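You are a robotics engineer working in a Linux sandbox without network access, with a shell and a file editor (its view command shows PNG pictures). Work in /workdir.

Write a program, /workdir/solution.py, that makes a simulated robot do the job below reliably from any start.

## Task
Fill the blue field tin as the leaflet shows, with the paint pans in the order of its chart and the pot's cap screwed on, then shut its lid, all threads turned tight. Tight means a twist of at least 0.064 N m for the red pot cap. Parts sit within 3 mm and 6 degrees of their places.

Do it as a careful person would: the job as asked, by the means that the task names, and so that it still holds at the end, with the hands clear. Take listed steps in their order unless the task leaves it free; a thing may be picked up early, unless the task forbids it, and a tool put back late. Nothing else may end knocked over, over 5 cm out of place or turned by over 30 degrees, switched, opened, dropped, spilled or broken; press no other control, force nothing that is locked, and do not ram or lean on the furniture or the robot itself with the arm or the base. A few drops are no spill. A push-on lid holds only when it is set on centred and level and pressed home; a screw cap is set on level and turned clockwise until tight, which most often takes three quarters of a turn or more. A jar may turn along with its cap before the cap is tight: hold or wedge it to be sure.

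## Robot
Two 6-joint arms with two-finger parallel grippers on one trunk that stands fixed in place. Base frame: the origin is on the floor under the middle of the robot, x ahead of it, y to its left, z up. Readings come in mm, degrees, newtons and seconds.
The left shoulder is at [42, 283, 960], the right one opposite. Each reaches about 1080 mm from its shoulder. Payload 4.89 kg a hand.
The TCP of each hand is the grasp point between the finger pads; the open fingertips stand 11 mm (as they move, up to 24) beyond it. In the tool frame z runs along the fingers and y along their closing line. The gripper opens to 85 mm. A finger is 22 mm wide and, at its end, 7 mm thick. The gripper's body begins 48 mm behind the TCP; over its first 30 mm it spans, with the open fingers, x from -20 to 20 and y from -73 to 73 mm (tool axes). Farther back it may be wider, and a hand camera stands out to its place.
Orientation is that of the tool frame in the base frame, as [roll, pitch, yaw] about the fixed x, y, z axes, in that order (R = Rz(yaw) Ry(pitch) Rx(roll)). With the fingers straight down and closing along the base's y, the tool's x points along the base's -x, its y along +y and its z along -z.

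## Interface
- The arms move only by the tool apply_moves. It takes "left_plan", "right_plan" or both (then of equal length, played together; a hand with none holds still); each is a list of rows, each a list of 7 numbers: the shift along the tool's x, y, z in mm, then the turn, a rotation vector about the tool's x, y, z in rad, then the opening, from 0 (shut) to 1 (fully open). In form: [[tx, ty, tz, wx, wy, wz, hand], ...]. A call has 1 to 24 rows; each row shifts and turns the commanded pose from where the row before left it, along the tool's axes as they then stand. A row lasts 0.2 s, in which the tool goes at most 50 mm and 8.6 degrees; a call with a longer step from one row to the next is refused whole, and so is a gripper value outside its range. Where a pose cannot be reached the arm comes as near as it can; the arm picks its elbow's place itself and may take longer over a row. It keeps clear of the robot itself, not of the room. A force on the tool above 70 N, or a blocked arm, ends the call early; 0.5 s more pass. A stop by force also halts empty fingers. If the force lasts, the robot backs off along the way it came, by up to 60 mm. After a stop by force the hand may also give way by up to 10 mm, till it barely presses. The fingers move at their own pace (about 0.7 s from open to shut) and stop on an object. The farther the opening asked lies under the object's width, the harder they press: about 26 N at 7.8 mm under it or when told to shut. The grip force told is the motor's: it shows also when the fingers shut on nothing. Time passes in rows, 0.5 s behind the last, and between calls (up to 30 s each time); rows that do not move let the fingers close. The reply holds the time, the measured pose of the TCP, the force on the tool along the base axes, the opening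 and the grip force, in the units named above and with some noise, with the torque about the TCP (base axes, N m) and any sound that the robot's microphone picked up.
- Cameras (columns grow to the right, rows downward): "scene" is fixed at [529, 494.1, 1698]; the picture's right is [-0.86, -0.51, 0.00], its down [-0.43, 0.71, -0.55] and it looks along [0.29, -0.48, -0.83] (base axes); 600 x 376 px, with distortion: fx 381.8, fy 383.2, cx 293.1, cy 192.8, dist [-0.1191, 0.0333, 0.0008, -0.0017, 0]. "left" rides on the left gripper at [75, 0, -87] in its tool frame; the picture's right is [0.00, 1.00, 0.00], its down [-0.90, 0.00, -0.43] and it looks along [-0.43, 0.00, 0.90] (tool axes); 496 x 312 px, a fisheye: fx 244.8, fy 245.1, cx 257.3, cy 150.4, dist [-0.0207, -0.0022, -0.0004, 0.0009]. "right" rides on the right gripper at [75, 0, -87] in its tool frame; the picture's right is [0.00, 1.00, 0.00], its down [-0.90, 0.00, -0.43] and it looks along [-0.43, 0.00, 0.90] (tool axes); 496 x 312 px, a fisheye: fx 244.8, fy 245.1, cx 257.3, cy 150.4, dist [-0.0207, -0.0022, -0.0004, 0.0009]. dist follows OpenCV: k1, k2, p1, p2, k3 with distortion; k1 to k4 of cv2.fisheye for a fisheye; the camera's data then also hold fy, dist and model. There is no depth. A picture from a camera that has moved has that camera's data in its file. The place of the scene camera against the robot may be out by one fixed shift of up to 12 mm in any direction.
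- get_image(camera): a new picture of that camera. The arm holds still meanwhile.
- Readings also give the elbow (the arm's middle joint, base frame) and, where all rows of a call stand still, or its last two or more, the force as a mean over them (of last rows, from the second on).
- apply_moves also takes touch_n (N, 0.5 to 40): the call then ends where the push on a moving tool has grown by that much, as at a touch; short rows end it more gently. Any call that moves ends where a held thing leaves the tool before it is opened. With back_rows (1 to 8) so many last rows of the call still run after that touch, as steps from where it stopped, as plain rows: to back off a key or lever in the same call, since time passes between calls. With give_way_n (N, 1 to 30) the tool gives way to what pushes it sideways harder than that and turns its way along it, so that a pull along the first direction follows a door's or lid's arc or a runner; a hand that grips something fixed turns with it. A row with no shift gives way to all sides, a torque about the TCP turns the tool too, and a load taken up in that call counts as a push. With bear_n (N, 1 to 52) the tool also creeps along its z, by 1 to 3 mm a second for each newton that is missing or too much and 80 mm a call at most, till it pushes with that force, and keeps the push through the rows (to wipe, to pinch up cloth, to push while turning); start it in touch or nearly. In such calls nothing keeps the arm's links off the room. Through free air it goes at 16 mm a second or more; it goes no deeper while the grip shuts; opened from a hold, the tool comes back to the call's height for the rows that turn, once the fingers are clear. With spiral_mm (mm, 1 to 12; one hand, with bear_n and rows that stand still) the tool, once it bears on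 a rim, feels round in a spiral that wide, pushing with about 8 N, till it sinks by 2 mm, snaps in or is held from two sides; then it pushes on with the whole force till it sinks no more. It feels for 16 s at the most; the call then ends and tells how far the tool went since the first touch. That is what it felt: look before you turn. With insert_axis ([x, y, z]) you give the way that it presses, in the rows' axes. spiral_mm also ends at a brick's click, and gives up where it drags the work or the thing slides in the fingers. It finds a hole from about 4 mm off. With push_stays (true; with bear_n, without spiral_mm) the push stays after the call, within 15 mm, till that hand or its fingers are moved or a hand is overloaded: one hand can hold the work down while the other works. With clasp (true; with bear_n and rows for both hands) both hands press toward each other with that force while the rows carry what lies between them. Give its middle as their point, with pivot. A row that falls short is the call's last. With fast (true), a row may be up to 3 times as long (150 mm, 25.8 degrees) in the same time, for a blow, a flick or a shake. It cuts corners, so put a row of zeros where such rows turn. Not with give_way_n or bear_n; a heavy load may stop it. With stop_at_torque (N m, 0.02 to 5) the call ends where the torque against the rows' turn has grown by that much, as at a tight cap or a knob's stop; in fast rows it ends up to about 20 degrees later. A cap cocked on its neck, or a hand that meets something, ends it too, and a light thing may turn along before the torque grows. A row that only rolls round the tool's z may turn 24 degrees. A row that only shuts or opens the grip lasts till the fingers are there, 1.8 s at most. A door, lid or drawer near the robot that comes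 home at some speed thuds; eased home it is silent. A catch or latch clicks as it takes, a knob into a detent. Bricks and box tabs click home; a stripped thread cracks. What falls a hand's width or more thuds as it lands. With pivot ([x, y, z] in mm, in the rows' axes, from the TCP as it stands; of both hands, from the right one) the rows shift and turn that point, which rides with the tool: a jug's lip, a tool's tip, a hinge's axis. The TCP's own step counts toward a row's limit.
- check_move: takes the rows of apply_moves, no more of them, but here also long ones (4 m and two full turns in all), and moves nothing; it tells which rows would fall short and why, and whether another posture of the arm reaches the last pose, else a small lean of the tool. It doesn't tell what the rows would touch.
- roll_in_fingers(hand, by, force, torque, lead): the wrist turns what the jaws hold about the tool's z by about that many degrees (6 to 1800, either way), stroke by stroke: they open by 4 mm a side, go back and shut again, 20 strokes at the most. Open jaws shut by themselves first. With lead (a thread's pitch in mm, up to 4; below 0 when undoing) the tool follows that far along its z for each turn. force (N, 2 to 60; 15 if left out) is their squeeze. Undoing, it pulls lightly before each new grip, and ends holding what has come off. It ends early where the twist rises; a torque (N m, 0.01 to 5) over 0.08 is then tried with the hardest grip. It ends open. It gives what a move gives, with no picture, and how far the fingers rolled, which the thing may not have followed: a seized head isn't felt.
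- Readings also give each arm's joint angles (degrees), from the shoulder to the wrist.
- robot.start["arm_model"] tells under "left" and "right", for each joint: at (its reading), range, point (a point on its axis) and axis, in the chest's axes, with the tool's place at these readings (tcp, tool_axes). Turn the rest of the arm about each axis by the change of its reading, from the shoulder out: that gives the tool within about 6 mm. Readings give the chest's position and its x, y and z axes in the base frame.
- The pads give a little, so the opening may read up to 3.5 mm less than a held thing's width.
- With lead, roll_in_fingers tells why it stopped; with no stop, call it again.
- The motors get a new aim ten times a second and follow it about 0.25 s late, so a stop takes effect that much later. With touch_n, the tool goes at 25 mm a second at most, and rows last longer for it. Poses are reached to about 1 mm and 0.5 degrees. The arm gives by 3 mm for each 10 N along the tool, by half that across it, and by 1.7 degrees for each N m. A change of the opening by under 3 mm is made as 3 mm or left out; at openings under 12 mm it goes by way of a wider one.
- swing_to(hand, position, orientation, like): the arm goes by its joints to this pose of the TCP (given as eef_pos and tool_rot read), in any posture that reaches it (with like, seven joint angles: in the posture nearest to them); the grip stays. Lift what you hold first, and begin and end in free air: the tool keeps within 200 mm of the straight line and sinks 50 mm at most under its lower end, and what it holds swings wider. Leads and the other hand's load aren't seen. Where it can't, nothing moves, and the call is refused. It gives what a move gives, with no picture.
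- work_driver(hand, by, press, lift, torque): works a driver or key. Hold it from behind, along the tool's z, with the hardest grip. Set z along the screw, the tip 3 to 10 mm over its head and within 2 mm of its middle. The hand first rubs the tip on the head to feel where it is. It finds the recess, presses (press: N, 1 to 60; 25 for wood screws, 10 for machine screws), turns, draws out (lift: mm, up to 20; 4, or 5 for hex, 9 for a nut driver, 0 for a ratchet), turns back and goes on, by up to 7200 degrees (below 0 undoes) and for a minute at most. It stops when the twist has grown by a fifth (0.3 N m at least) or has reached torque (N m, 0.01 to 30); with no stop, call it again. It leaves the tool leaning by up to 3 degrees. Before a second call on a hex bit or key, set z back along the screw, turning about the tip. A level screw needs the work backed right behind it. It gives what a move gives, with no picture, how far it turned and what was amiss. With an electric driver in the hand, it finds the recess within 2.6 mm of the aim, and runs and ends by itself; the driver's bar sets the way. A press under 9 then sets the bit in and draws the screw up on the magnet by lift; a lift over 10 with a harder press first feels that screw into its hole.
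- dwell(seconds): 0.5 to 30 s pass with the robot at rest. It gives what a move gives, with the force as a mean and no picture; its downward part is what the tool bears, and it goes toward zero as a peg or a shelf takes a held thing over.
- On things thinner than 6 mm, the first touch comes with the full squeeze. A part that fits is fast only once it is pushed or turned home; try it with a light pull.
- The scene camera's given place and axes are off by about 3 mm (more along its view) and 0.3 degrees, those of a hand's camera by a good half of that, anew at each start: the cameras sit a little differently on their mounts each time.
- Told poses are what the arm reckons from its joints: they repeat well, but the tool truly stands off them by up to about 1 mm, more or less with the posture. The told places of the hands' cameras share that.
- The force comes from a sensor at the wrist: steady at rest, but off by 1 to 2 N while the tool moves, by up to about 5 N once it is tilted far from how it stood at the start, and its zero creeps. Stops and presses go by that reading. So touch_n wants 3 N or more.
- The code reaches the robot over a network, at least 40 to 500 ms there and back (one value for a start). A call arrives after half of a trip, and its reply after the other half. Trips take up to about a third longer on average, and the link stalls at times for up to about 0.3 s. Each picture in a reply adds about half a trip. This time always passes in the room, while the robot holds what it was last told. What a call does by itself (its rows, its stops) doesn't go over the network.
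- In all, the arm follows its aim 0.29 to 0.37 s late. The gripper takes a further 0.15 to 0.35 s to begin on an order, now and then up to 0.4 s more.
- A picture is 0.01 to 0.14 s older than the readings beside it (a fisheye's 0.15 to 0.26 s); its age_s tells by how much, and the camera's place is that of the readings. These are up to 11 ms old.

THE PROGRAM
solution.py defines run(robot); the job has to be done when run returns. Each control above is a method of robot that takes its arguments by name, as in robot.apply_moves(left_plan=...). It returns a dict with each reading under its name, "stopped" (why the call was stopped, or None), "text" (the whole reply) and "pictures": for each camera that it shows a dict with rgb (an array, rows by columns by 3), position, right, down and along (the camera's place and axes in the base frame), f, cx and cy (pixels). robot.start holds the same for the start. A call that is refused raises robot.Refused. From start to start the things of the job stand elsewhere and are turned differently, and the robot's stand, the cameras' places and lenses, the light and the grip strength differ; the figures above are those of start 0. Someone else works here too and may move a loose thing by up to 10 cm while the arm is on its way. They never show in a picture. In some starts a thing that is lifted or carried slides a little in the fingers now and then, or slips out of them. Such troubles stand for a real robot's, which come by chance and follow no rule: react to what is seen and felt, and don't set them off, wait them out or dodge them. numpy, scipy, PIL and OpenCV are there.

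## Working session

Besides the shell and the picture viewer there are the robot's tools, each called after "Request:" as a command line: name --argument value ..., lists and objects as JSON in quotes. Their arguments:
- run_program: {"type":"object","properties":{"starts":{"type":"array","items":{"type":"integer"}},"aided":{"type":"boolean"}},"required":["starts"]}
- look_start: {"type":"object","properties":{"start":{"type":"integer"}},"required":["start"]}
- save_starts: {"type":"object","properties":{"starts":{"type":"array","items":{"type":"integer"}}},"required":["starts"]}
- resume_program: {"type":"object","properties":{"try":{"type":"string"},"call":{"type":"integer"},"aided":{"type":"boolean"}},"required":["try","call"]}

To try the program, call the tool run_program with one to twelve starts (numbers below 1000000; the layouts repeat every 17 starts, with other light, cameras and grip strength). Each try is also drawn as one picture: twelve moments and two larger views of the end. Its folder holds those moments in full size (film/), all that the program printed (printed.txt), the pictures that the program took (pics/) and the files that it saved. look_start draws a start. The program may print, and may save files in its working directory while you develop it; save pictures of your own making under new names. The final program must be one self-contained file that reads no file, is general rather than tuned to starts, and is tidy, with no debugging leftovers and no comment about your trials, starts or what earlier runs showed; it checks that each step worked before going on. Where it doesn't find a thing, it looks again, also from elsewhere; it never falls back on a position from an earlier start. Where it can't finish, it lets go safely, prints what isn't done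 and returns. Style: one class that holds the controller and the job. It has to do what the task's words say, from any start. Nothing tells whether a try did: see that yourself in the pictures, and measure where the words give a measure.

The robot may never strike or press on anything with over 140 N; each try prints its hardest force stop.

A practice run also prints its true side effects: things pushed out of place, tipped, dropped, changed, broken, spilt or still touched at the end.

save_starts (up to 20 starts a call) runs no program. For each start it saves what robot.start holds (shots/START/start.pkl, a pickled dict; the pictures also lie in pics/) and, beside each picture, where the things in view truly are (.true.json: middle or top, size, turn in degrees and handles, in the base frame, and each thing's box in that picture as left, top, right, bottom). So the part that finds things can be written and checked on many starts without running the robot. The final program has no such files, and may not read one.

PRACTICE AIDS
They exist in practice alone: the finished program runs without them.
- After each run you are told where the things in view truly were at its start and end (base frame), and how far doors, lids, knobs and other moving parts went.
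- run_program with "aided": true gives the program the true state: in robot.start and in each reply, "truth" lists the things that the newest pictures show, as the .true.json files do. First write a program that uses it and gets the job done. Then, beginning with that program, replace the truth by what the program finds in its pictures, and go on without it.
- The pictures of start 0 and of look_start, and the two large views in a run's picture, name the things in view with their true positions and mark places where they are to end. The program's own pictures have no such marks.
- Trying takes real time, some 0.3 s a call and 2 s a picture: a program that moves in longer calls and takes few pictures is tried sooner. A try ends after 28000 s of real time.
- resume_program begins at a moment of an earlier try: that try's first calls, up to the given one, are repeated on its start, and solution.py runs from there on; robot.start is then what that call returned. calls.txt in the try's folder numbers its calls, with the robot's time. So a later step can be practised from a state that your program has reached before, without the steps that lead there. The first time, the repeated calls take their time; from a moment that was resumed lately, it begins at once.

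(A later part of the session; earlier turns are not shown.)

View /workdir/my/m0.png

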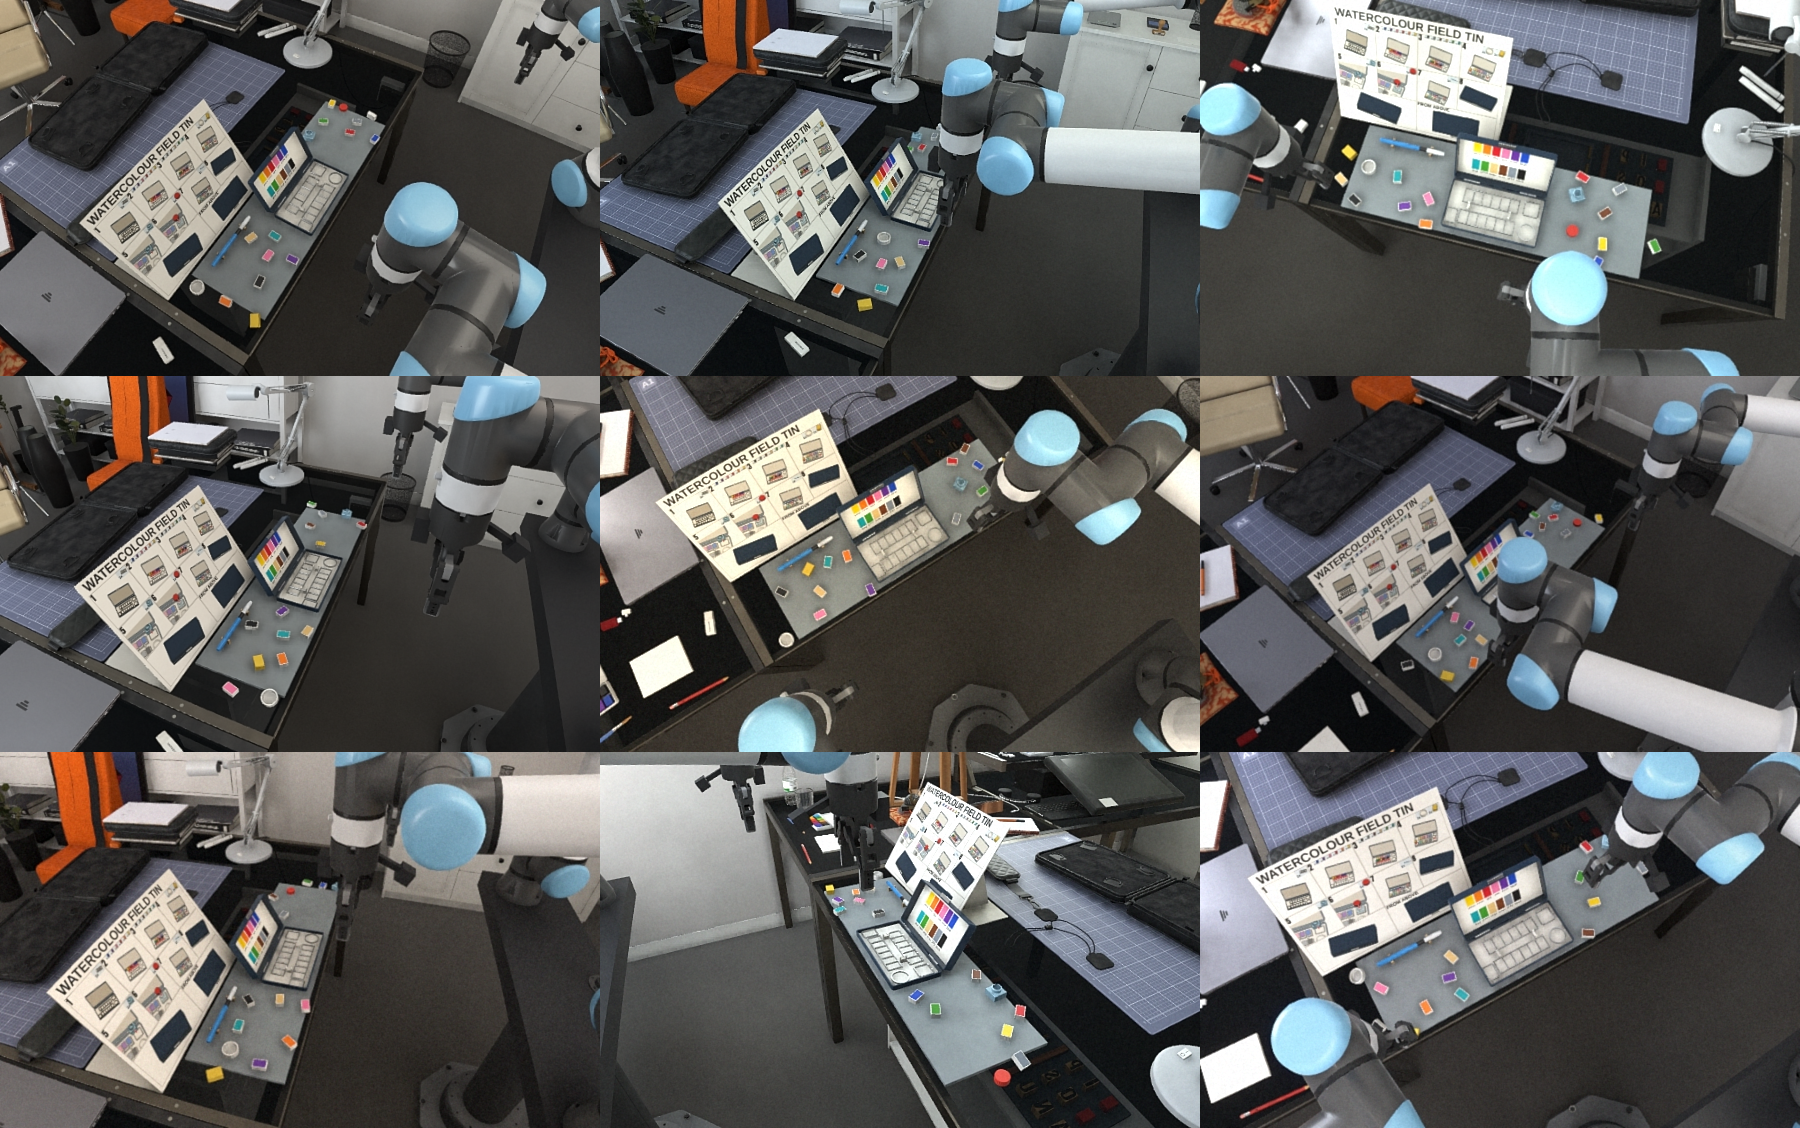

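View /workdir/my/m1.png

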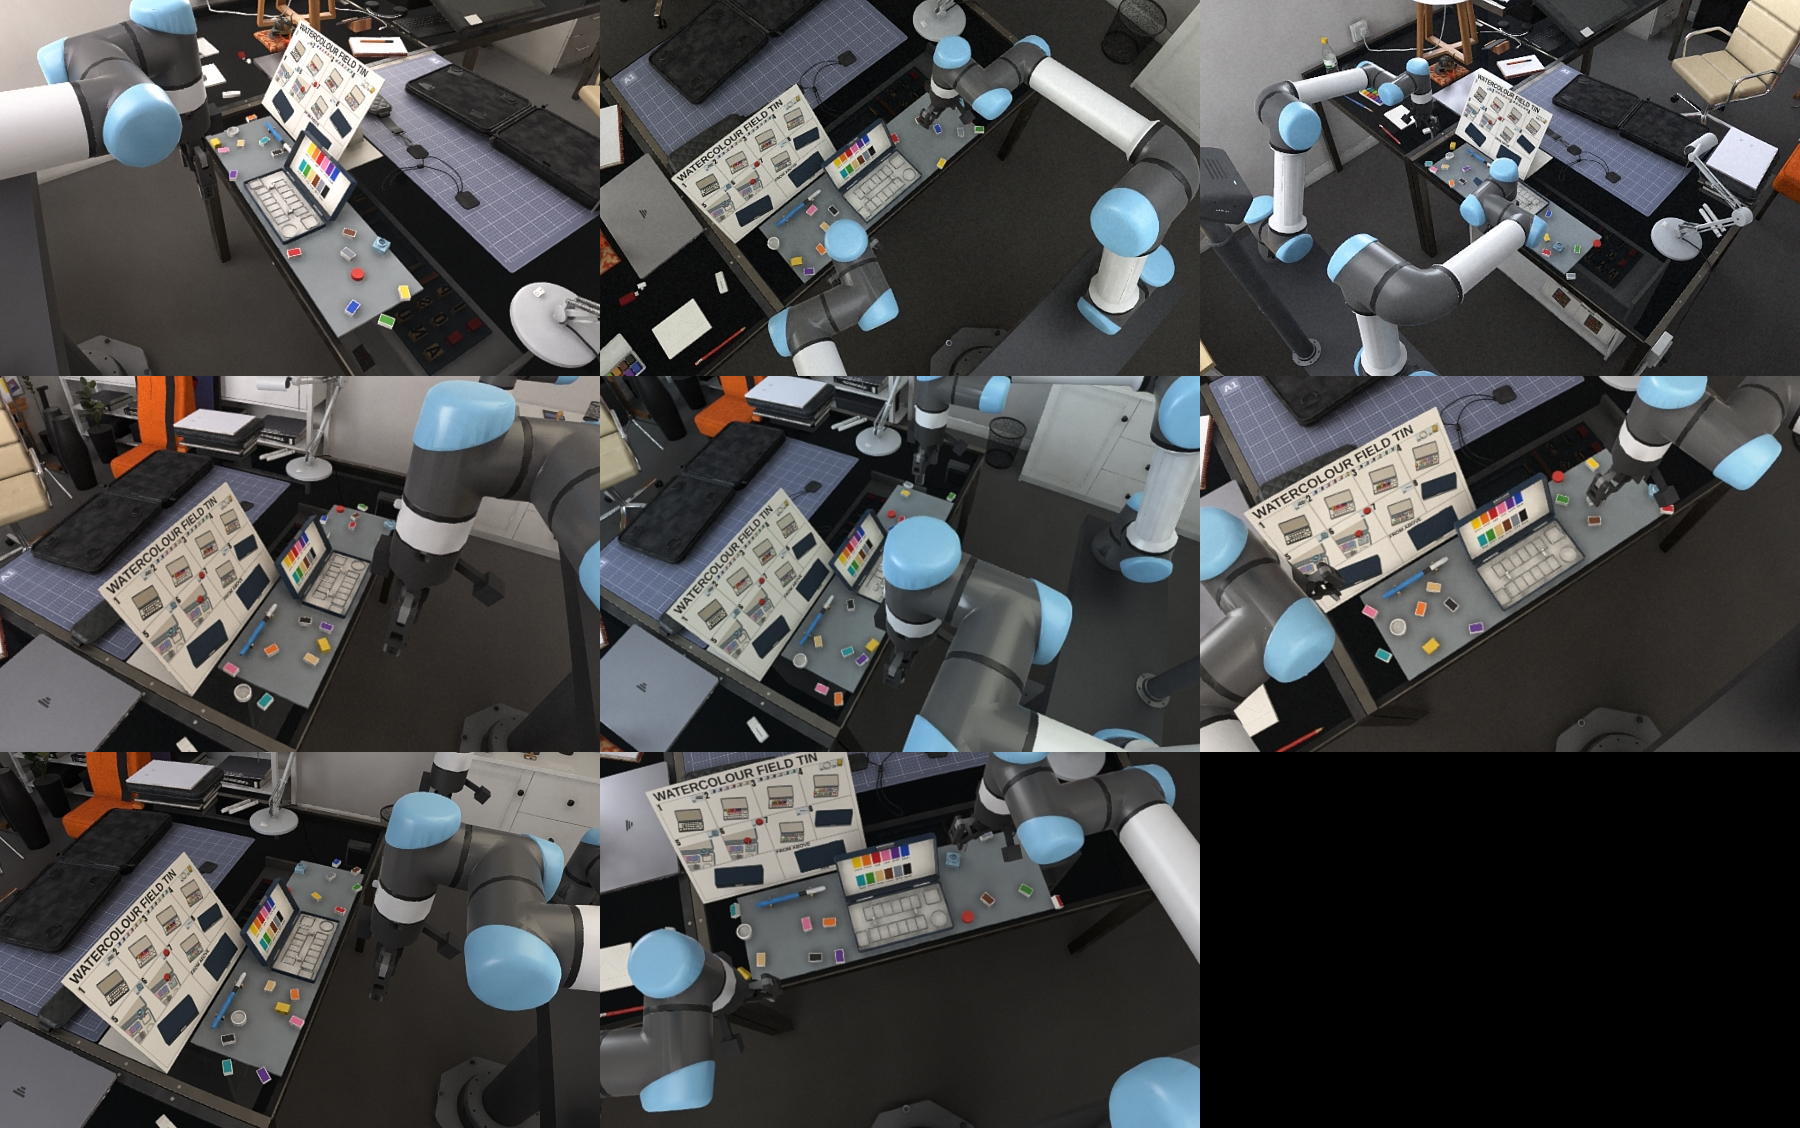

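```bash
cd /workdir; cat > my/tr.py <<'E'
import json,sys
for s in map(int,sys.argv[1:]):
    T={}
    for c in ['scene','left','right']:
        for t in json.load(open(f'shots/{s}/pics/000_{c}.true.json'))['things']:
            T[t['name']]=t
    print('== start',s)
    for n,t in T.items():
        print('  %-22s'%n, t.get('centre'), t['size'], 'yaw',t['yaw'],'tilt',t['tilt'], t['foot_top_z'], {k:v for k,v in t.items() if k not in ('name','centre','size','yaw','tilt','foot_top_z','box')} or '')
E
python3 my/tr.py $(seq 0 16)
```

```text
== start 0
  blue field tin         [788.0, -55.0, 769.0] [232.0, 125.0, 22.0] yaw -90.0 tilt 0 [758.0, 780.0] 
  yellow paint pan       [912.0, -415.0, 764.0] [19.0, 30.0, 13.0] yaw 11.0 tilt 0 [758.0, 771.0] 
  orange paint pan       [821.0, 325.0, 760.0] [19.0, 30.0, 13.0] yaw -84.0 tilt 33 [749.0, 770.0] 
  red paint pan          [800.0, -326.0, 764.0] [19.0, 30.0, 13.0] yaw -73.0 tilt 0 [758.0, 771.0] 
  pink paint pan         [795.0, 171.0, 764.0] [19.0, 30.0, 13.0] yaw 178.0 tilt 0 [758.0, 771.0] 
  purple paint pan       [735.0, 148.0, 764.0] [19.0, 30.0, 13.0] yaw 93.0 tilt 0 [758.0, 771.0] 
  blue paint pan         [719.0, -343.0, 764.0] [19.0, 30.0, 13.0] yaw -8.0 tilt 0 [758.0, 771.0] 
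  teal paint pan         [810.0, 114.0, 764.0] [19.0, 30.0, 13.0] yaw -93.0 tilt 0 [758.0, 771.0] 
  green paint pan        [897.0, -325.0, 764.0] [19.0, 30.0, 13.0] yaw 116.0 tilt 0 [758.0, 771.0] 
  beige paint pan        [863.0, 151.0, 764.0] [19.0, 30.0, 13.0] yaw 159.0 tilt 0 [758.0, 771.0] 
  brown paint pan        [771.0, -439.0, 759.0] [19.0, 30.0, 13.0] yaw -98.0 tilt 90 [750.0, 769.0] 
  grey paint pan         [801.0, -382.0, 764.0] [19.0, 30.0, 13.0] yaw 113.0 tilt 0 [758.0, 771.0] 
  black paint pan        [775.0, 242.0, 764.0] [19.0, 30.0, 13.0] yaw -173.0 tilt 0 [758.0, 771.0] 
  small wiping sponge    [732.0, 328.0, 763.0] [22.0, 32.0, 16.0] yaw 30.0 tilt 16 [749.0, 776.0] 
  little mixing dish     [905.0, 334.0, 757.0] [36.0, 36.0, 14.0] yaw 95.0 tilt 0 [750.0, 764.0] 
  square water pot       [907.0, -246.0, 770.0] [32.0, 32.0, 24.0] yaw -78.0 tilt 0 [758.0, 782.0] 
== start 1
  blue field tin         [788.0, -5.0, 769.0] [232.0, 125.0, 22.0] yaw -90.0 tilt 0 [758.0, 780.0] 
  yellow paint pan       [872.0, -397.0, 756.0] [19.0, 30.0, 13.0] yaw 164.0 tilt 0 [750.0, 763.0] 
  orange paint pan       [866.0, 383.0, 756.0] [19.0, 30.0, 13.0] yaw 180.0 tilt 0 [750.0, 763.0] 
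  red paint pan          [885.0, -239.0, 764.0] [19.0, 30.0, 13.0] yaw 175.0 tilt 0 [758.0, 771.0] 
  pink paint pan         [799.0, 273.0, 764.0] [19.0, 30.0, 13.0] yaw 2.0 tilt 0 [758.0, 771.0] 
  purple paint pan       [726.0, 164.0, 764.0] [19.0, 30.0, 13.0] yaw -78.0 tilt 0 [758.0, 771.0] 
  blue paint pan         [731.0, -220.0, 764.0] [19.0, 30.0, 13.0] yaw 75.0 tilt 0 [758.0, 771.0] 
  teal paint pan         [767.0, 344.0, 764.0] [19.0, 30.0, 13.0] yaw -84.0 tilt 0 [758.0, 771.0] 
  green paint pan        [924.0, -215.0, 764.0] [19.0, 30.0, 13.0] yaw 89.0 tilt 0 [758.0, 771.0] 
  beige paint pan        [759.0, 249.0, 764.0] [19.0, 30.0, 13.0] yaw -138.0 tilt 0 [758.0, 771.0] 
  brown paint pan        [826.0, -335.0, 764.0] [19.0, 30.0, 13.0] yaw 148.0 tilt 0 [758.0, 771.0] 
  grey paint pan         [869.0, -321.0, 764.0] [19.0, 30.0, 13.0] yaw 4.0 tilt 0 [758.0, 771.0] 
  black paint pan        [863.0, 269.0, 764.0] [19.0, 30.0, 13.0] yaw -20.0 tilt 0 [758.0, 771.0] 
  small wiping sponge    [787.0, 395.0, 758.0] [22.0, 32.0, 16.0] yaw -54.0 tilt 0 [750.0, 766.0] 
  little mixing dish     [831.0, 188.0, 765.0] [36.0, 36.0, 14.0] yaw 125.0 tilt 0 [758.0, 772.0] 
  square water pot       [925.0, -293.0, 770.0] [32.0, 32.0, 24.0] yaw -79.0 tilt 0 [758.0, 782.0] 
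== start 2
  blue field tin         [738.0, -55.0, 769.0] [232.0, 125.0, 22.0] yaw -90.0 tilt 0 [758.0, 780.0] 
  yellow paint pan       [723.0, -324.0, 764.0] [19.0, 30.0, 13.0] yaw 98.0 tilt 0 [758.0, 771.0] 
  orange paint pan       [670.0, 95.0, 764.0] [19.0, 30.0, 13.0] yaw -173.0 tilt 0 [758.0, 771.0] 
  red paint pan          [876.0, -247.0, 764.0] [19.0, 30.0, 13.0] yaw 159.0 tilt 0 [758.0, 771.0] 
  pink paint pan         [731.0, 106.0, 764.0] [19.0, 30.0, 13.0] yaw 130.0 tilt 0 [758.0, 771.0] 
  purple paint pan       [700.0, 157.0, 764.0] [19.0, 30.0, 13.0] yaw 21.0 tilt 0 [758.0, 771.0] 
  blue paint pan         [675.0, -319.0, 764.0] [19.0, 30.0, 13.0] yaw 71.0 tilt 0 [758.0, 771.0] 
  teal paint pan         [768.0, 197.0, 764.0] [19.0, 30.0, 13.0] yaw -75.0 tilt 0 [758.0, 771.0] 
  green paint pan        [750.0, -450.0, 756.0] [19.0, 30.0, 13.0] yaw -55.0 tilt 0 [750.0, 763.0] 
  beige paint pan        [730.0, 336.0, 756.0] [19.0, 30.0, 13.0] yaw 148.0 tilt 0 [750.0, 763.0] 
  brown paint pan        [799.0, -317.0, 764.0] [19.0, 30.0, 13.0] yaw 44.0 tilt 0 [758.0, 771.0] 
  grey paint pan         [868.0, -343.0, 764.0] [19.0, 30.0, 13.0] yaw -138.0 tilt 0 [758.0, 771.0] 
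  black paint pan        [685.0, 281.0, 764.0] [19.0, 30.0, 13.0] yaw 152.0 tilt 0 [758.0, 771.0] 
  small wiping sponge    [803.0, 340.0, 758.0] [22.0, 32.0, 16.0] yaw 152.0 tilt 0 [750.0, 766.0] 
  little mixing dish     [775.0, 275.0, 765.0] [36.0, 36.0, 14.0] yaw -90.0 tilt 0 [758.0, 772.0] 
  square water pot       [828.0, -241.0, 770.0] [32.0, 32.0, 24.0] yaw -153.0 tilt 0 [758.0, 782.0] 
== start 3
  blue field tin         [788.0, 45.0, 769.0] [232.0, 125.0, 22.0] yaw -90.0 tilt 0 [758.0, 780.0] 
  yellow paint pan       [814.0, -115.0, 764.0] [19.0, 30.0, 13.0] yaw -81.0 tilt 0 [758.0, 771.0] 
  orange paint pan       [753.0, 335.0, 764.0] [19.0, 30.0, 13.0] yaw 39.0 tilt 0 [758.0, 771.0] 
  red paint pan          [718.0, -275.0, 764.0] [19.0, 30.0, 13.0] yaw 69.0 tilt 0 [758.0, 771.0] 
  pink paint pan         [830.0, 443.0, 756.0] [19.0, 30.0, 13.0] yaw 74.0 tilt 0 [750.0, 763.0] 
  purple paint pan       [812.0, 198.0, 764.0] [19.0, 30.0, 13.0] yaw -23.0 tilt 0 [758.0, 771.0] 
  teal paint pan         [779.0, 268.0, 764.0] [19.0, 30.0, 13.0] yaw 106.0 tilt 0 [758.0, 771.0] 
  green paint pan        [929.0, -353.0, 756.0] [19.0, 30.0, 13.0] yaw 76.0 tilt 0 [750.0, 763.0] 
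  beige paint pan        [729.0, 236.0, 764.0] [19.0, 30.0, 13.0] yaw 171.0 tilt 0 [758.0, 771.0] 
  brown paint pan        [880.0, -203.0, 764.0] [19.0, 30.0, 13.0] yaw 78.0 tilt 0 [758.0, 771.0] 
  grey paint pan         [866.0, -292.0, 764.0] [19.0, 30.0, 13.0] yaw -132.0 tilt 0 [758.0, 771.0] 
  black paint pan        [865.0, 268.0, 764.0] [19.0, 30.0, 13.0] yaw -74.0 tilt 0 [758.0, 771.0] 
  small wiping sponge    [800.0, 362.0, 766.0] [22.0, 32.0, 16.0] yaw 35.0 tilt 0 [758.0, 774.0] 
  little mixing dish     [741.0, 431.0, 761.0] [36.0, 36.0, 14.0] yaw 40.0 tilt 15 [748.0, 774.0] 
  square water pot       [785.0, -322.0, 770.0] [32.0, 32.0, 24.0] yaw -84.0 tilt 0 [758.0, 782.0] 
  blue water brush       [902.0, 285.0, 769.0] [11.0, 11.0, 170.0] yaw 180.0 tilt 90 [764.0, 775.0] 
== start 4
  blue field tin         [738.0, -55.0, 769.0] [232.0, 125.0, 22.0] yaw -90.0 tilt 0 [758.0, 780.0] 
  yellow paint pan       [783.0, -436.0, 760.0] [19.0, 30.0, 13.0] yaw 71.0 tilt 39 [749.0, 771.0] 
  orange paint pan       [785.0, 93.0, 764.0] [19.0, 30.0, 13.0] yaw 75.0 tilt 0 [758.0, 771.0] 
  red paint pan          [865.0, -308.0, 764.0] [19.0, 30.0, 13.0] yaw 142.0 tilt 0 [758.0, 771.0] 
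  pink paint pan         [688.0, 234.0, 764.0] [19.0, 30.0, 13.0] yaw 177.0 tilt 0 [758.0, 771.0] 
  purple paint pan       [673.0, 88.0, 764.0] [19.0, 30.0, 13.0] yaw -99.0 tilt 0 [758.0, 771.0] 
  blue paint pan         [814.0, -365.0, 764.0] [19.0, 30.0, 13.0] yaw 110.0 tilt 0 [758.0, 771.0] 
  teal paint pan         [799.0, 145.0, 764.0] [19.0, 30.0, 13.0] yaw 52.0 tilt 0 [758.0, 771.0] 
  green paint pan        [743.0, -328.0, 764.0] [19.0, 30.0, 13.0] yaw -176.0 tilt 0 [758.0, 771.0] 
  beige paint pan        [741.0, 204.0, 764.0] [19.0, 30.0, 13.0] yaw -71.0 tilt 0 [758.0, 771.0] 
  brown paint pan        [879.0, -364.0, 764.0] [19.0, 30.0, 13.0] yaw 31.0 tilt 0 [758.0, 771.0] 
  grey paint pan         [714.0, -217.0, 764.0] [19.0, 30.0, 13.0] yaw 39.0 tilt 0 [758.0, 771.0] 
  black paint pan        [795.0, 291.0, 764.0] [19.0, 30.0, 13.0] yaw 122.0 tilt 0 [758.0, 771.0] 
  small wiping sponge    [810.0, 200.0, 766.0] [22.0, 32.0, 16.0] yaw -149.0 tilt 0 [758.0, 774.0] 
  little mixing dish     [680.0, 343.0, 757.0] [36.0, 36.0, 14.0] yaw 177.0 tilt 0 [750.0, 764.0] 
  square water pot       [794.0, -287.0, 770.0] [32.0, 32.0, 24.0] yaw 28.0 tilt 0 [758.0, 782.0] 
== start 5
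  blue field tin         [788.0, 95.0, 769.0] [232.0, 125.0, 22.0] yaw -90.0 tilt 0 [758.0, 780.0] 
  yellow paint pan       [754.0, -299.0, 756.0] [19.0, 30.0, 13.0] yaw -136.0 tilt 0 [750.0, 763.0] 
  orange paint pan       [728.0, 377.0, 764.0] [19.0, 30.0, 13.0] yaw 28.0 tilt 0 [758.0, 771.0] 
  red paint pan          [872.0, -195.0, 764.0] [19.0, 30.0, 13.0] yaw -34.0 tilt 0 [758.0, 771.0] 
  pink paint pan         [862.0, 305.0, 764.0] [19.0, 30.0, 13.0] yaw 28.0 tilt 0 [758.0, 771.0] 
  purple paint pan       [813.0, 299.0, 764.0] [19.0, 30.0, 13.0] yaw 9.0 tilt 0 [758.0, 771.0] 
  blue paint pan         [890.0, -81.0, 764.0] [19.0, 30.0, 13.0] yaw 92.0 tilt 0 [758.0, 771.0] 
  teal paint pan         [802.0, 349.0, 764.0] [19.0, 30.0, 13.0] yaw -5.0 tilt 0 [758.0, 771.0] 
  green paint pan        [926.0, -163.0, 764.0] [19.0, 30.0, 13.0] yaw -92.0 tilt 0 [758.0, 771.0] 
  beige paint pan        [757.0, 312.0, 764.0] [19.0, 30.0, 13.0] yaw -90.0 tilt 0 [758.0, 771.0] 
  brown paint pan        [876.0, -137.0, 764.0] [19.0, 30.0, 13.0] yaw 30.0 tilt 0 [758.0, 771.0] 
  grey paint pan         [800.0, -163.0, 764.0] [19.0, 30.0, 13.0] yaw 167.0 tilt 0 [758.0, 771.0] 
  black paint pan        [864.0, 493.0, 756.0] [19.0, 30.0, 13.0] yaw 146.0 tilt 0 [750.0, 763.0] 
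  small wiping sponge    [756.0, 450.0, 766.0] [22.0, 32.0, 16.0] yaw -65.0 tilt 0 [758.0, 774.0] 
  little mixing dish     [825.0, 425.0, 765.0] [36.0, 36.0, 14.0] yaw -90.0 tilt 0 [758.0, 772.0] 
  square water pot       [892.0, -245.0, 770.0] [32.0, 32.0, 24.0] yaw 10.0 tilt 0 [758.0, 782.0] 
== start 6
  blue field tin         [738.0, 45.0, 769.0] [232.0, 125.0, 22.0] yaw -90.0 tilt 0 [758.0, 780.0] 
  yellow paint pan       [867.0, -109.0, 764.0] [19.0, 30.0, 13.0] yaw 47.0 tilt 0 [758.0, 771.0] 
  orange paint pan       [679.0, 322.0, 764.0] [19.0, 30.0, 13.0] yaw -123.0 tilt 0 [758.0, 771.0] 
  pink paint pan         [668.0, 211.0, 764.0] [19.0, 30.0, 13.0] yaw 17.0 tilt 0 [758.0, 771.0] 
  purple paint pan       [725.0, 391.0, 764.0] [19.0, 30.0, 13.0] yaw 96.0 tilt 0 [758.0, 771.0] 
  blue paint pan         [733.0, -343.0, 756.0] [19.0, 30.0, 13.0] yaw -6.0 tilt 0 [750.0, 763.0] 
  teal paint pan         [803.0, 309.0, 764.0] [19.0, 30.0, 13.0] yaw -177.0 tilt 0 [758.0, 771.0] 
  green paint pan        [791.0, -353.0, 756.0] [19.0, 30.0, 13.0] yaw 75.0 tilt 0 [750.0, 763.0] 
  beige paint pan        [733.0, 209.0, 764.0] [19.0, 30.0, 13.0] yaw 14.0 tilt 0 [758.0, 771.0] 
  brown paint pan        [879.0, -221.0, 764.0] [19.0, 30.0, 13.0] yaw 61.0 tilt 0 [758.0, 771.0] 
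  grey paint pan         [818.0, -129.0, 764.0] [19.0, 30.0, 13.0] yaw -15.0 tilt 0 [758.0, 771.0] 
  black paint pan        [807.0, 230.0, 764.0] [19.0, 30.0, 13.0] yaw 45.0 tilt 0 [758.0, 771.0] 
  small wiping sponge    [811.0, 433.0, 758.0] [22.0, 32.0, 16.0] yaw -56.0 tilt 0 [750.0, 766.0] 
  little mixing dish     [798.0, 373.0, 765.0] [36.0, 36.0, 14.0] yaw -55.0 tilt 0 [758.0, 772.0] 
  square water pot       [677.0, -342.0, 766.0] [32.0, 32.0, 24.0] yaw 141.0 tilt 13 [750.0, 783.0] 
  blue water brush       [852.0, 285.0, 769.0] [11.0, 11.0, 170.0] yaw 180.0 tilt 90 [764.0, 775.0] 
== start 7
  blue field tin         [788.0, -105.0, 769.0] [232.0, 125.0, 22.0] yaw -90.0 tilt 0 [758.0, 780.0] 
  yellow paint pan       [877.0, -425.0, 764.0] [19.0, 30.0, 13.0] yaw -45.0 tilt 0 [758.0, 771.0] 
  orange paint pan       [794.0, 199.0, 764.0] [19.0, 30.0, 13.0] yaw 167.0 tilt 0 [758.0, 771.0] 
  red paint pan          [933.0, -392.0, 764.0] [19.0, 30.0, 13.0] yaw -42.0 tilt 0 [758.0, 771.0] 
  pink paint pan         [787.0, 151.0, 764.0] [19.0, 30.0, 13.0] yaw -134.0 tilt 0 [758.0, 771.0] 
  purple paint pan       [733.0, 178.0, 764.0] [19.0, 30.0, 13.0] yaw 22.0 tilt 0 [758.0, 771.0] 
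  blue paint pan         [762.0, -264.0, 764.0] [19.0, 30.0, 13.0] yaw 117.0 tilt 0 [758.0, 771.0] 
  teal paint pan         [721.0, 126.0, 764.0] [19.0, 30.0, 13.0] yaw -77.0 tilt 0 [758.0, 771.0] 
  green paint pan        [779.0, -316.0, 764.0] [19.0, 30.0, 13.0] yaw 155.0 tilt 0 [758.0, 771.0] 
  beige paint pan        [838.0, 203.0, 764.0] [19.0, 30.0, 13.0] yaw 56.0 tilt 0 [758.0, 771.0] 
  brown paint pan        [913.0, -259.0, 764.0] [19.0, 30.0, 13.0] yaw -33.0 tilt 0 [758.0, 771.0] 
  grey paint pan         [863.0, -489.0, 760.0] [19.0, 30.0, 13.0] yaw 7.0 tilt 18 [750.0, 771.0] 
  black paint pan        [813.0, 71.0, 764.0] [19.0, 30.0, 13.0] yaw 89.0 tilt 0 [758.0, 771.0] 
  small wiping sponge    [730.0, 250.0, 766.0] [22.0, 32.0, 16.0] yaw -11.0 tilt 0 [758.0, 774.0] 
  little mixing dish     [898.0, 292.0, 757.0] [36.0, 36.0, 14.0] yaw -180.0 tilt 0 [750.0, 764.0] 
  square water pot       [921.0, -323.0, 770.0] [32.0, 32.0, 24.0] yaw -86.0 tilt 0 [758.0, 782.0] 
== start 8
  blue field tin         [688.0, -5.0, 769.0] [232.0, 125.0, 22.0] yaw -90.0 tilt 0 [758.0, 780.0] 
  yellow paint pan       [687.0, -217.0, 764.0] [19.0, 30.0, 13.0] yaw -15.0 tilt 0 [758.0, 771.0] 
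  orange paint pan       [657.0, 264.0, 764.0] [19.0, 30.0, 13.0] yaw -90.0 tilt 0 [758.0, 771.0] 
  red paint pan          [827.0, -288.0, 764.0] [19.0, 30.0, 13.0] yaw -83.0 tilt 0 [758.0, 771.0] 
  pink paint pan         [748.0, 336.0, 764.0] [19.0, 30.0, 13.0] yaw 126.0 tilt 0 [758.0, 771.0] 
  purple paint pan       [693.0, 185.0, 764.0] [19.0, 30.0, 13.0] yaw -13.0 tilt 0 [758.0, 771.0] 
  blue paint pan         [848.0, -139.0, 761.0] [19.0, 30.0, 13.0] yaw 153.0 tilt 23 [749.0, 773.0] 
  teal paint pan         [643.0, 178.0, 764.0] [19.0, 30.0, 13.0] yaw 113.0 tilt 0 [758.0, 771.0] 
  green paint pan        [762.0, -225.0, 764.0] [19.0, 30.0, 13.0] yaw -137.0 tilt 0 [758.0, 771.0] 
  beige paint pan        [735.0, 158.0, 764.0] [19.0, 30.0, 13.0] yaw 109.0 tilt 0 [758.0, 771.0] 
  brown paint pan        [626.0, -159.0, 764.0] [19.0, 30.0, 13.0] yaw 147.0 tilt 0 [758.0, 771.0] 
  grey paint pan         [708.0, -386.0, 756.0] [19.0, 30.0, 13.0] yaw -93.0 tilt 0 [750.0, 763.0] 
  black paint pan        [672.0, 379.0, 760.0] [19.0, 30.0, 13.0] yaw -67.0 tilt 31 [749.0, 770.0] 
  small wiping sponge    [623.0, 319.0, 766.0] [22.0, 32.0, 16.0] yaw -42.0 tilt 0 [758.0, 774.0] 
  little mixing dish     [804.0, 373.0, 762.0] [36.0, 36.0, 14.0] yaw 3.0 tilt 21 [749.0, 776.0] 
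  square water pot       [811.0, -348.0, 770.0] [32.0, 32.0, 24.0] yaw -132.0 tilt 0 [758.0, 782.0] 
== start 9
  blue field tin         [738.0, -105.0, 769.0] [232.0, 125.0, 22.0] yaw -90.0 tilt 0 [758.0, 780.0] 
  yellow paint pan       [840.0, -465.0, 764.0] [19.0, 30.0, 13.0] yaw -26.0 tilt 0 [758.0, 771.0] 
  orange paint pan       [829.0, 280.0, 756.0] [19.0, 30.0, 13.0] yaw -86.0 tilt 0 [750.0, 763.0] 
  red paint pan          [685.0, -257.0, 764.0] [19.0, 30.0, 13.0] yaw -105.0 tilt 0 [758.0, 771.0] 
  pink paint pan         [684.0, 162.0, 764.0] [19.0, 30.0, 13.0] yaw -109.0 tilt 0 [758.0, 771.0] 
  purple paint pan       [668.0, 53.0, 764.0] [19.0, 30.0, 13.0] yaw 151.0 tilt 0 [758.0, 771.0] 
  blue paint pan         [722.0, -439.0, 764.0] [19.0, 30.0, 13.0] yaw 113.0 tilt 0 [758.0, 771.0] 
  teal paint pan         [808.0, 143.0, 764.0] [19.0, 30.0, 13.0] yaw -67.0 tilt 0 [758.0, 771.0] 
  green paint pan        [769.0, -495.0, 756.0] [19.0, 30.0, 13.0] yaw 36.0 tilt 0 [750.0, 763.0] 
  beige paint pan        [741.0, 167.0, 764.0] [19.0, 30.0, 13.0] yaw -27.0 tilt 0 [758.0, 771.0] 
  brown paint pan        [829.0, -271.0, 764.0] [19.0, 30.0, 13.0] yaw 39.0 tilt 0 [758.0, 771.0] 
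  grey paint pan         [792.0, -320.0, 764.0] [19.0, 30.0, 13.0] yaw 14.0 tilt 0 [758.0, 771.0] 
  black paint pan        [816.0, 76.0, 764.0] [19.0, 30.0, 13.0] yaw 85.0 tilt 0 [758.0, 771.0] 
  small wiping sponge    [677.0, 207.0, 766.0] [22.0, 32.0, 16.0] yaw 5.0 tilt 0 [758.0, 774.0] 
  little mixing dish     [744.0, 233.0, 765.0] [36.0, 36.0, 14.0] yaw -38.0 tilt 0 [758.0, 772.0] 
  square water pot       [873.0, -339.0, 770.0] [32.0, 32.0, 24.0] yaw -63.0 tilt 0 [758.0, 782.0] 
== start 10
  blue field tin         [738.0, -105.0, 769.0] [232.0, 125.0, 22.0] yaw -90.0 tilt 0 [758.0, 780.0] 
  yellow paint pan       [667.0, -293.0, 764.0] [19.0, 30.0, 13.0] yaw -161.0 tilt 0 [758.0, 771.0] 
  orange paint pan       [707.0, 164.0, 764.0] [19.0, 30.0, 13.0] yaw -90.0 tilt 0 [758.0, 771.0] 
  red paint pan          [830.0, -241.0, 764.0] [19.0, 30.0, 13.0] yaw -105.0 tilt 0 [758.0, 771.0] 
  pink paint pan         [820.0, 109.0, 764.0] [19.0, 30.0, 13.0] yaw -172.0 tilt 0 [758.0, 771.0] 
  purple paint pan       [679.0, 232.0, 764.0] [19.0, 30.0, 13.0] yaw -35.0 tilt 0 [758.0, 771.0] 
  blue paint pan         [762.0, -367.0, 764.0] [19.0, 30.0, 13.0] yaw -111.0 tilt 0 [758.0, 771.0] 
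  teal paint pan         [688.0, 73.0, 764.0] [19.0, 30.0, 13.0] yaw 25.0 tilt 0 [758.0, 771.0] 
  green paint pan        [670.0, -469.0, 764.0] [19.0, 30.0, 13.0] yaw -44.0 tilt 0 [758.0, 771.0] 
  beige paint pan        [751.0, 111.0, 764.0] [19.0, 30.0, 13.0] yaw -84.0 tilt 0 [758.0, 771.0] 
  brown paint pan        [825.0, -350.0, 764.0] [19.0, 30.0, 13.0] yaw -20.0 tilt 0 [758.0, 771.0] 
  grey paint pan         [704.0, -416.0, 764.0] [19.0, 30.0, 13.0] yaw -130.0 tilt 0 [758.0, 771.0] 
  black paint pan        [775.0, 60.0, 764.0] [19.0, 30.0, 13.0] yaw -90.0 tilt 0 [758.0, 771.0] 
  small wiping sponge    [727.0, 241.0, 766.0] [22.0, 32.0, 16.0] yaw 148.0 tilt 0 [758.0, 774.0] 
  little mixing dish     [816.0, 259.0, 765.0] [36.0, 36.0, 14.0] yaw -62.0 tilt 0 [758.0, 772.0] 
  square water pot       [785.0, -489.0, 767.0] [32.0, 32.0, 24.0] yaw -128.0 tilt 14 [750.0, 784.0] 
== start 11
  blue field tin         [863.0, -15.0, 769.0] [232.0, 125.0, 22.0] yaw 89.0 tilt 0 [758.0, 780.0] 
  yellow paint pan       [782.0, -230.0, 764.0] [19.0, 30.0, 13.0] yaw -30.0 tilt 0 [758.0, 771.0] 
  orange paint pan       [721.0, 222.0, 764.0] [19.0, 30.0, 13.0] yaw 147.0 tilt 0 [758.0, 771.0] 
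  red paint pan          [732.0, -273.0, 764.0] [19.0, 30.0, 13.0] yaw 21.0 tilt 0 [758.0, 771.0] 
  pink paint pan         [721.0, 334.0, 764.0] [19.0, 30.0, 13.0] yaw 15.0 tilt 0 [758.0, 771.0] 
  purple paint pan       [820.0, 238.0, 764.0] [19.0, 30.0, 13.0] yaw -103.0 tilt 0 [758.0, 771.0] 
  blue paint pan         [874.0, -165.0, 764.0] [19.0, 30.0, 13.0] yaw -67.0 tilt 0 [758.0, 771.0] 
  teal paint pan         [734.0, 383.0, 756.0] [19.0, 30.0, 13.0] yaw -136.0 tilt 0 [750.0, 763.0] 
  green paint pan        [821.0, -345.0, 764.0] [19.0, 30.0, 13.0] yaw 124.0 tilt 0 [758.0, 771.0] 
  beige paint pan        [766.0, 311.0, 764.0] [19.0, 30.0, 13.0] yaw -147.0 tilt 0 [758.0, 771.0] 
  brown paint pan        [794.0, -162.0, 764.0] [19.0, 30.0, 13.0] yaw 106.0 tilt 0 [758.0, 771.0] 
  grey paint pan         [722.0, -395.0, 756.0] [19.0, 30.0, 13.0] yaw 48.0 tilt 0 [750.0, 763.0] 
  black paint pan        [760.0, 200.0, 764.0] [19.0, 30.0, 13.0] yaw -177.0 tilt 0 [758.0, 771.0] 
  small wiping sponge    [882.0, 392.0, 758.0] [22.0, 32.0, 16.0] yaw -52.0 tilt 0 [750.0, 766.0] 
  little mixing dish     [822.0, 346.0, 765.0] [36.0, 36.0, 14.0] yaw 56.0 tilt 0 [758.0, 772.0] 
  square water pot       [781.0, -290.0, 770.0] [32.0, 32.0, 24.0] yaw -85.0 tilt 0 [758.0, 782.0] 
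== start 12
  blue field tin         [788.0, 95.0, 769.0] [232.0, 125.0, 22.0] yaw -90.0 tilt 0 [758.0, 780.0] 
  yellow paint pan       [724.0, -126.0, 764.0] [19.0, 30.0, 13.0] yaw 28.0 tilt 0 [758.0, 771.0] 
  orange paint pan       [847.0, 377.0, 764.0] [19.0, 30.0, 13.0] yaw 149.0 tilt 0 [758.0, 771.0] 
  red paint pan          [836.0, -169.0, 764.0] [19.0, 30.0, 13.0] yaw -177.0 tilt 0 [758.0, 771.0] 
  pink paint pan         [904.0, 461.0, 764.0] [19.0, 30.0, 13.0] yaw 83.0 tilt 0 [758.0, 771.0] 
  purple paint pan       [757.0, 260.0, 764.0] [19.0, 30.0, 13.0] yaw -90.0 tilt 0 [758.0, 771.0] 
  blue paint pan         [934.0, -160.0, 764.0] [19.0, 30.0, 13.0] yaw -175.0 tilt 0 [758.0, 771.0] 
  teal paint pan         [801.0, 491.0, 756.0] [19.0, 30.0, 13.0] yaw 168.0 tilt 0 [750.0, 763.0] 
  green paint pan        [842.0, -304.0, 756.0] [19.0, 30.0, 13.0] yaw 73.0 tilt 0 [750.0, 763.0] 
  beige paint pan        [754.0, 360.0, 764.0] [19.0, 30.0, 13.0] yaw 82.0 tilt 0 [758.0, 771.0] 
  brown paint pan        [843.0, -226.0, 764.0] [19.0, 30.0, 13.0] yaw 156.0 tilt 0 [758.0, 771.0] 
  grey paint pan         [896.0, -79.0, 764.0] [19.0, 30.0, 13.0] yaw -175.0 tilt 0 [758.0, 771.0] 
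  black paint pan        [812.0, 264.0, 764.0] [19.0, 30.0, 13.0] yaw -74.0 tilt 0 [758.0, 771.0] 
  small wiping sponge    [743.0, 312.0, 766.0] [22.0, 32.0, 16.0] yaw 43.0 tilt 0 [758.0, 774.0] 
  little mixing dish     [853.0, 495.0, 757.0] [36.0, 36.0, 14.0] yaw -90.0 tilt 0 [750.0, 764.0] 
  square water pot       [722.0, -230.0, 770.0] [32.0, 32.0, 24.0] yaw -36.0 tilt 0 [758.0, 782.0] 
== start 13
  blue field tin         [688.0, -55.0, 769.0] [232.0, 125.0, 22.0] yaw -90.0 tilt 0 [758.0, 780.0] 
  yellow paint pan       [790.0, -384.0, 764.0] [19.0, 30.0, 13.0] yaw 85.0 tilt 0 [758.0, 771.0] 
  orange paint pan       [639.0, 345.0, 756.0] [19.0, 30.0, 13.0] yaw -148.0 tilt 0 [750.0, 763.0] 
  red paint pan          [747.0, -259.0, 764.0] [19.0, 30.0, 13.0] yaw -162.0 tilt 0 [758.0, 771.0] 
  pink paint pan         [690.0, 342.0, 756.0] [19.0, 30.0, 13.0] yaw -85.0 tilt 0 [750.0, 763.0] 
  purple paint pan       [633.0, 231.0, 764.0] [19.0, 30.0, 13.0] yaw -21.0 tilt 0 [758.0, 771.0] 
  blue paint pan         [758.0, -208.0, 764.0] [19.0, 30.0, 13.0] yaw -31.0 tilt 0 [758.0, 771.0] 
  teal paint pan         [678.0, 228.0, 764.0] [19.0, 30.0, 13.0] yaw 139.0 tilt 0 [758.0, 771.0] 
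  green paint pan        [636.0, -451.0, 756.0] [19.0, 30.0, 13.0] yaw -10.0 tilt 0 [750.0, 763.0] 
  beige paint pan        [764.0, 239.0, 764.0] [19.0, 30.0, 13.0] yaw -140.0 tilt 0 [758.0, 771.0] 
  brown paint pan        [657.0, -220.0, 764.0] [19.0, 30.0, 13.0] yaw -90.0 tilt 0 [758.0, 771.0] 
  grey paint pan         [804.0, -439.0, 756.0] [19.0, 30.0, 13.0] yaw 75.0 tilt 0 [750.0, 763.0] 
  black paint pan        [741.0, 101.0, 764.0] [19.0, 30.0, 13.0] yaw 36.0 tilt 0 [758.0, 771.0] 
  small wiping sponge    [627.0, 183.0, 766.0] [22.0, 32.0, 16.0] yaw -15.0 tilt 0 [758.0, 774.0] 
  little mixing dish     [779.0, 306.0, 765.0] [36.0, 36.0, 14.0] yaw -83.0 tilt 0 [758.0, 772.0] 
  square water pot       [831.0, -213.0, 770.0] [32.0, 32.0, 24.0] yaw -144.0 tilt 0 [758.0, 782.0] 
== start 14
  blue field tin         [638.0, -5.0, 769.0] [232.0, 125.0, 22.0] yaw -90.0 tilt 0 [758.0, 780.0] 
  yellow paint pan       [768.0, -287.0, 764.0] [19.0, 30.0, 13.0] yaw -83.0 tilt 0 [758.0, 771.0] 
  orange paint pan       [683.0, 262.0, 764.0] [19.0, 30.0, 13.0] yaw -136.0 tilt 0 [758.0, 771.0] 
  red paint pan          [568.0, -367.0, 764.0] [19.0, 30.0, 13.0] yaw 140.0 tilt 0 [758.0, 771.0] 
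  pink paint pan         [740.0, 361.0, 764.0] [19.0, 30.0, 13.0] yaw -61.0 tilt 0 [758.0, 771.0] 
  purple paint pan       [579.0, 182.0, 764.0] [19.0, 30.0, 13.0] yaw 158.0 tilt 0 [758.0, 771.0] 
  blue paint pan         [692.0, -390.0, 760.0] [19.0, 30.0, 13.0] yaw -147.0 tilt 15 [750.0, 771.0] 
  teal paint pan         [641.0, 384.0, 756.0] [19.0, 30.0, 13.0] yaw 121.0 tilt 0 [750.0, 763.0] 
  green paint pan        [728.0, -163.0, 764.0] [19.0, 30.0, 13.0] yaw 130.0 tilt 0 [758.0, 771.0] 
  beige paint pan        [710.0, 212.0, 764.0] [19.0, 30.0, 13.0] yaw 138.0 tilt 0 [758.0, 771.0] 
  brown paint pan        [641.0, -194.0, 764.0] [19.0, 30.0, 13.0] yaw -31.0 tilt 0 [758.0, 771.0] 
  grey paint pan         [687.0, -228.0, 764.0] [19.0, 30.0, 13.0] yaw -14.0 tilt 0 [758.0, 771.0] 
  black paint pan        [654.0, 200.0, 764.0] [19.0, 30.0, 13.0] yaw 106.0 tilt 0 [758.0, 771.0] 
  small wiping sponge    [599.0, 286.0, 766.0] [22.0, 32.0, 16.0] yaw 8.0 tilt 0 [758.0, 774.0] 
  little mixing dish     [675.0, 325.0, 765.0] [36.0, 36.0, 14.0] yaw -90.0 tilt 0 [758.0, 772.0] 
  square water pot       [620.0, -373.0, 770.0] [32.0, 32.0, 24.0] yaw 48.0 tilt 0 [758.0, 782.0] 
== start 15
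  blue field tin         [788.0, 45.0, 769.0] [232.0, 125.0, 22.0] yaw -90.0 tilt 0 [758.0, 780.0] 
  yellow paint pan       [826.0, -150.0, 764.0] [19.0, 30.0, 13.0] yaw -123.0 tilt 0 [758.0, 771.0] 
  orange paint pan       [759.0, 215.0, 764.0] [19.0, 30.0, 13.0] yaw -156.0 tilt 0 [758.0, 771.0] 
  red paint pan          [740.0, -116.0, 764.0] [19.0, 30.0, 13.0] yaw 81.0 tilt 0 [758.0, 771.0] 
  pink paint pan         [728.0, 284.0, 764.0] [19.0, 30.0, 13.0] yaw -98.0 tilt 0 [758.0, 771.0] 
  purple paint pan       [749.0, 428.0, 761.0] [19.0, 30.0, 13.0] yaw 49.0 tilt 17 [750.0, 772.0] 
  blue paint pan         [820.0, -354.0, 756.0] [19.0, 30.0, 13.0] yaw 169.0 tilt 0 [750.0, 763.0] 
  teal paint pan         [831.0, 439.0, 756.0] [19.0, 30.0, 13.0] yaw -146.0 tilt 0 [750.0, 763.0] 
  green paint pan        [719.0, -237.0, 764.0] [19.0, 30.0, 13.0] yaw -29.0 tilt 0 [758.0, 771.0] 
  beige paint pan        [826.0, 213.0, 764.0] [19.0, 30.0, 13.0] yaw -177.0 tilt 0 [758.0, 771.0] 
  brown paint pan        [744.0, -323.0, 764.0] [19.0, 30.0, 13.0] yaw 156.0 tilt 0 [758.0, 771.0] 
  grey paint pan         [815.0, -265.0, 764.0] [19.0, 30.0, 13.0] yaw 155.0 tilt 0 [758.0, 771.0] 
  black paint pan        [857.0, 381.0, 764.0] [19.0, 30.0, 13.0] yaw 125.0 tilt 0 [758.0, 771.0] 
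  small wiping sponge    [773.0, 261.0, 766.0] [22.0, 32.0, 16.0] yaw 96.0 tilt 0 [758.0, 774.0] 
  little mixing dish     [859.0, 323.0, 765.0] [36.0, 36.0, 14.0] yaw 171.0 tilt 0 [758.0, 772.0] 
  square water pot       [920.0, -267.0, 770.0] [32.0, 32.0, 24.0] yaw 92.0 tilt 0 [758.0, 782.0] 
== start 16
  blue field tin         [688.0, -105.0, 769.0] [232.0, 125.0, 22.0] yaw -90.0 tilt 0 [758.0, 780.0] 
  yellow paint pan       [779.0, -411.0, 764.0] [19.0, 30.0, 13.0] yaw -10.0 tilt 0 [758.0, 771.0] 
  orange paint pan       [715.0, 59.0, 764.0] [19.0, 30.0, 13.0] yaw -12.0 tilt 0 [758.0, 771.0] 
  red paint pan          [625.0, -483.0, 760.0] [19.0, 30.0, 13.0] yaw 93.0 tilt 38 [749.0, 771.0] 
  pink paint pan         [725.0, 112.0, 764.0] [19.0, 30.0, 13.0] yaw -90.0 tilt 0 [758.0, 771.0] 
  purple paint pan       [629.0, 55.0, 764.0] [19.0, 30.0, 13.0] yaw 83.0 tilt 0 [758.0, 771.0] 
  blue paint pan         [801.0, -489.0, 761.0] [19.0, 30.0, 13.0] yaw -149.0 tilt 16 [750.0, 772.0] 
  teal paint pan         [807.0, 274.0, 760.0] [19.0, 30.0, 13.0] yaw 87.0 tilt 35 [749.0, 771.0] 
  green paint pan        [672.0, -416.0, 764.0] [19.0, 30.0, 13.0] yaw 132.0 tilt 0 [758.0, 771.0] 
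  beige paint pan        [669.0, 233.0, 764.0] [19.0, 30.0, 13.0] yaw 79.0 tilt 0 [758.0, 771.0] 
  brown paint pan        [673.0, -318.0, 764.0] [19.0, 30.0, 13.0] yaw -59.0 tilt 0 [758.0, 771.0] 
  grey paint pan         [838.0, -369.0, 764.0] [19.0, 30.0, 13.0] yaw -173.0 tilt 0 [758.0, 771.0] 
  black paint pan        [641.0, 109.0, 764.0] [19.0, 30.0, 13.0] yaw -13.0 tilt 0 [758.0, 771.0] 
  small wiping sponge    [646.0, 282.0, 762.0] [22.0, 32.0, 16.0] yaw -50.0 tilt 28 [749.0, 774.0] 
  little mixing dish     [746.0, 259.0, 765.0] [36.0, 36.0, 14.0] yaw 162.0 tilt 0 [758.0, 772.0] 
  square water pot       [793.0, -268.0, 770.0] [32.0, 32.0, 24.0] yaw 67.0 tilt 0 [758.0, 782.0] 
```

Request:
look_start --start 2

```text
clock: 0.0
left_eef_pos: [655.9, 306.5, 997.0]
left_tool_rot: [180.0, 0.0, 179.9]
left_contact_force: [0.0, 0.0, 0.0]
left_ft_torque: [0.0, 0.0, 0.0]
left_grip_width: 85.2
left_grasp_force: 0.1
left_joint angles: [-2.0, 16.5, 0.0, 92.6, 109.2, 90.0, -2.0]
left_elbow: [181.1, 417.0, 1367.0]
right_eef_pos: [527.6, -188.2, 1057.9]
right_tool_rot: [179.9, 0.0, -180.0]
right_contact_force: [0.0, 0.0, 0.0]
right_ft_torque: [0.0, 0.0, 0.0]
right_grip_width: 85.2
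right_grasp_force: 0.1
right_joint angles: [11.5, 2.9, 0.0, 99.5, 102.4, 89.9, 11.5]
right_elbow: [80.0, -408.8, 1384.1]
chest position: [-0.1, 0.1, 960.0]
chest axes: [[1.0, -0.0002, 0.0], [0.0002, 1.0, 0.0], [0.0, 0.0, 1.0]]
pictures: runs/002_start2/pics/000_scene.png, runs/002_start2/pics/000_right.png, runs/002_start2/pics/000_left.png
```

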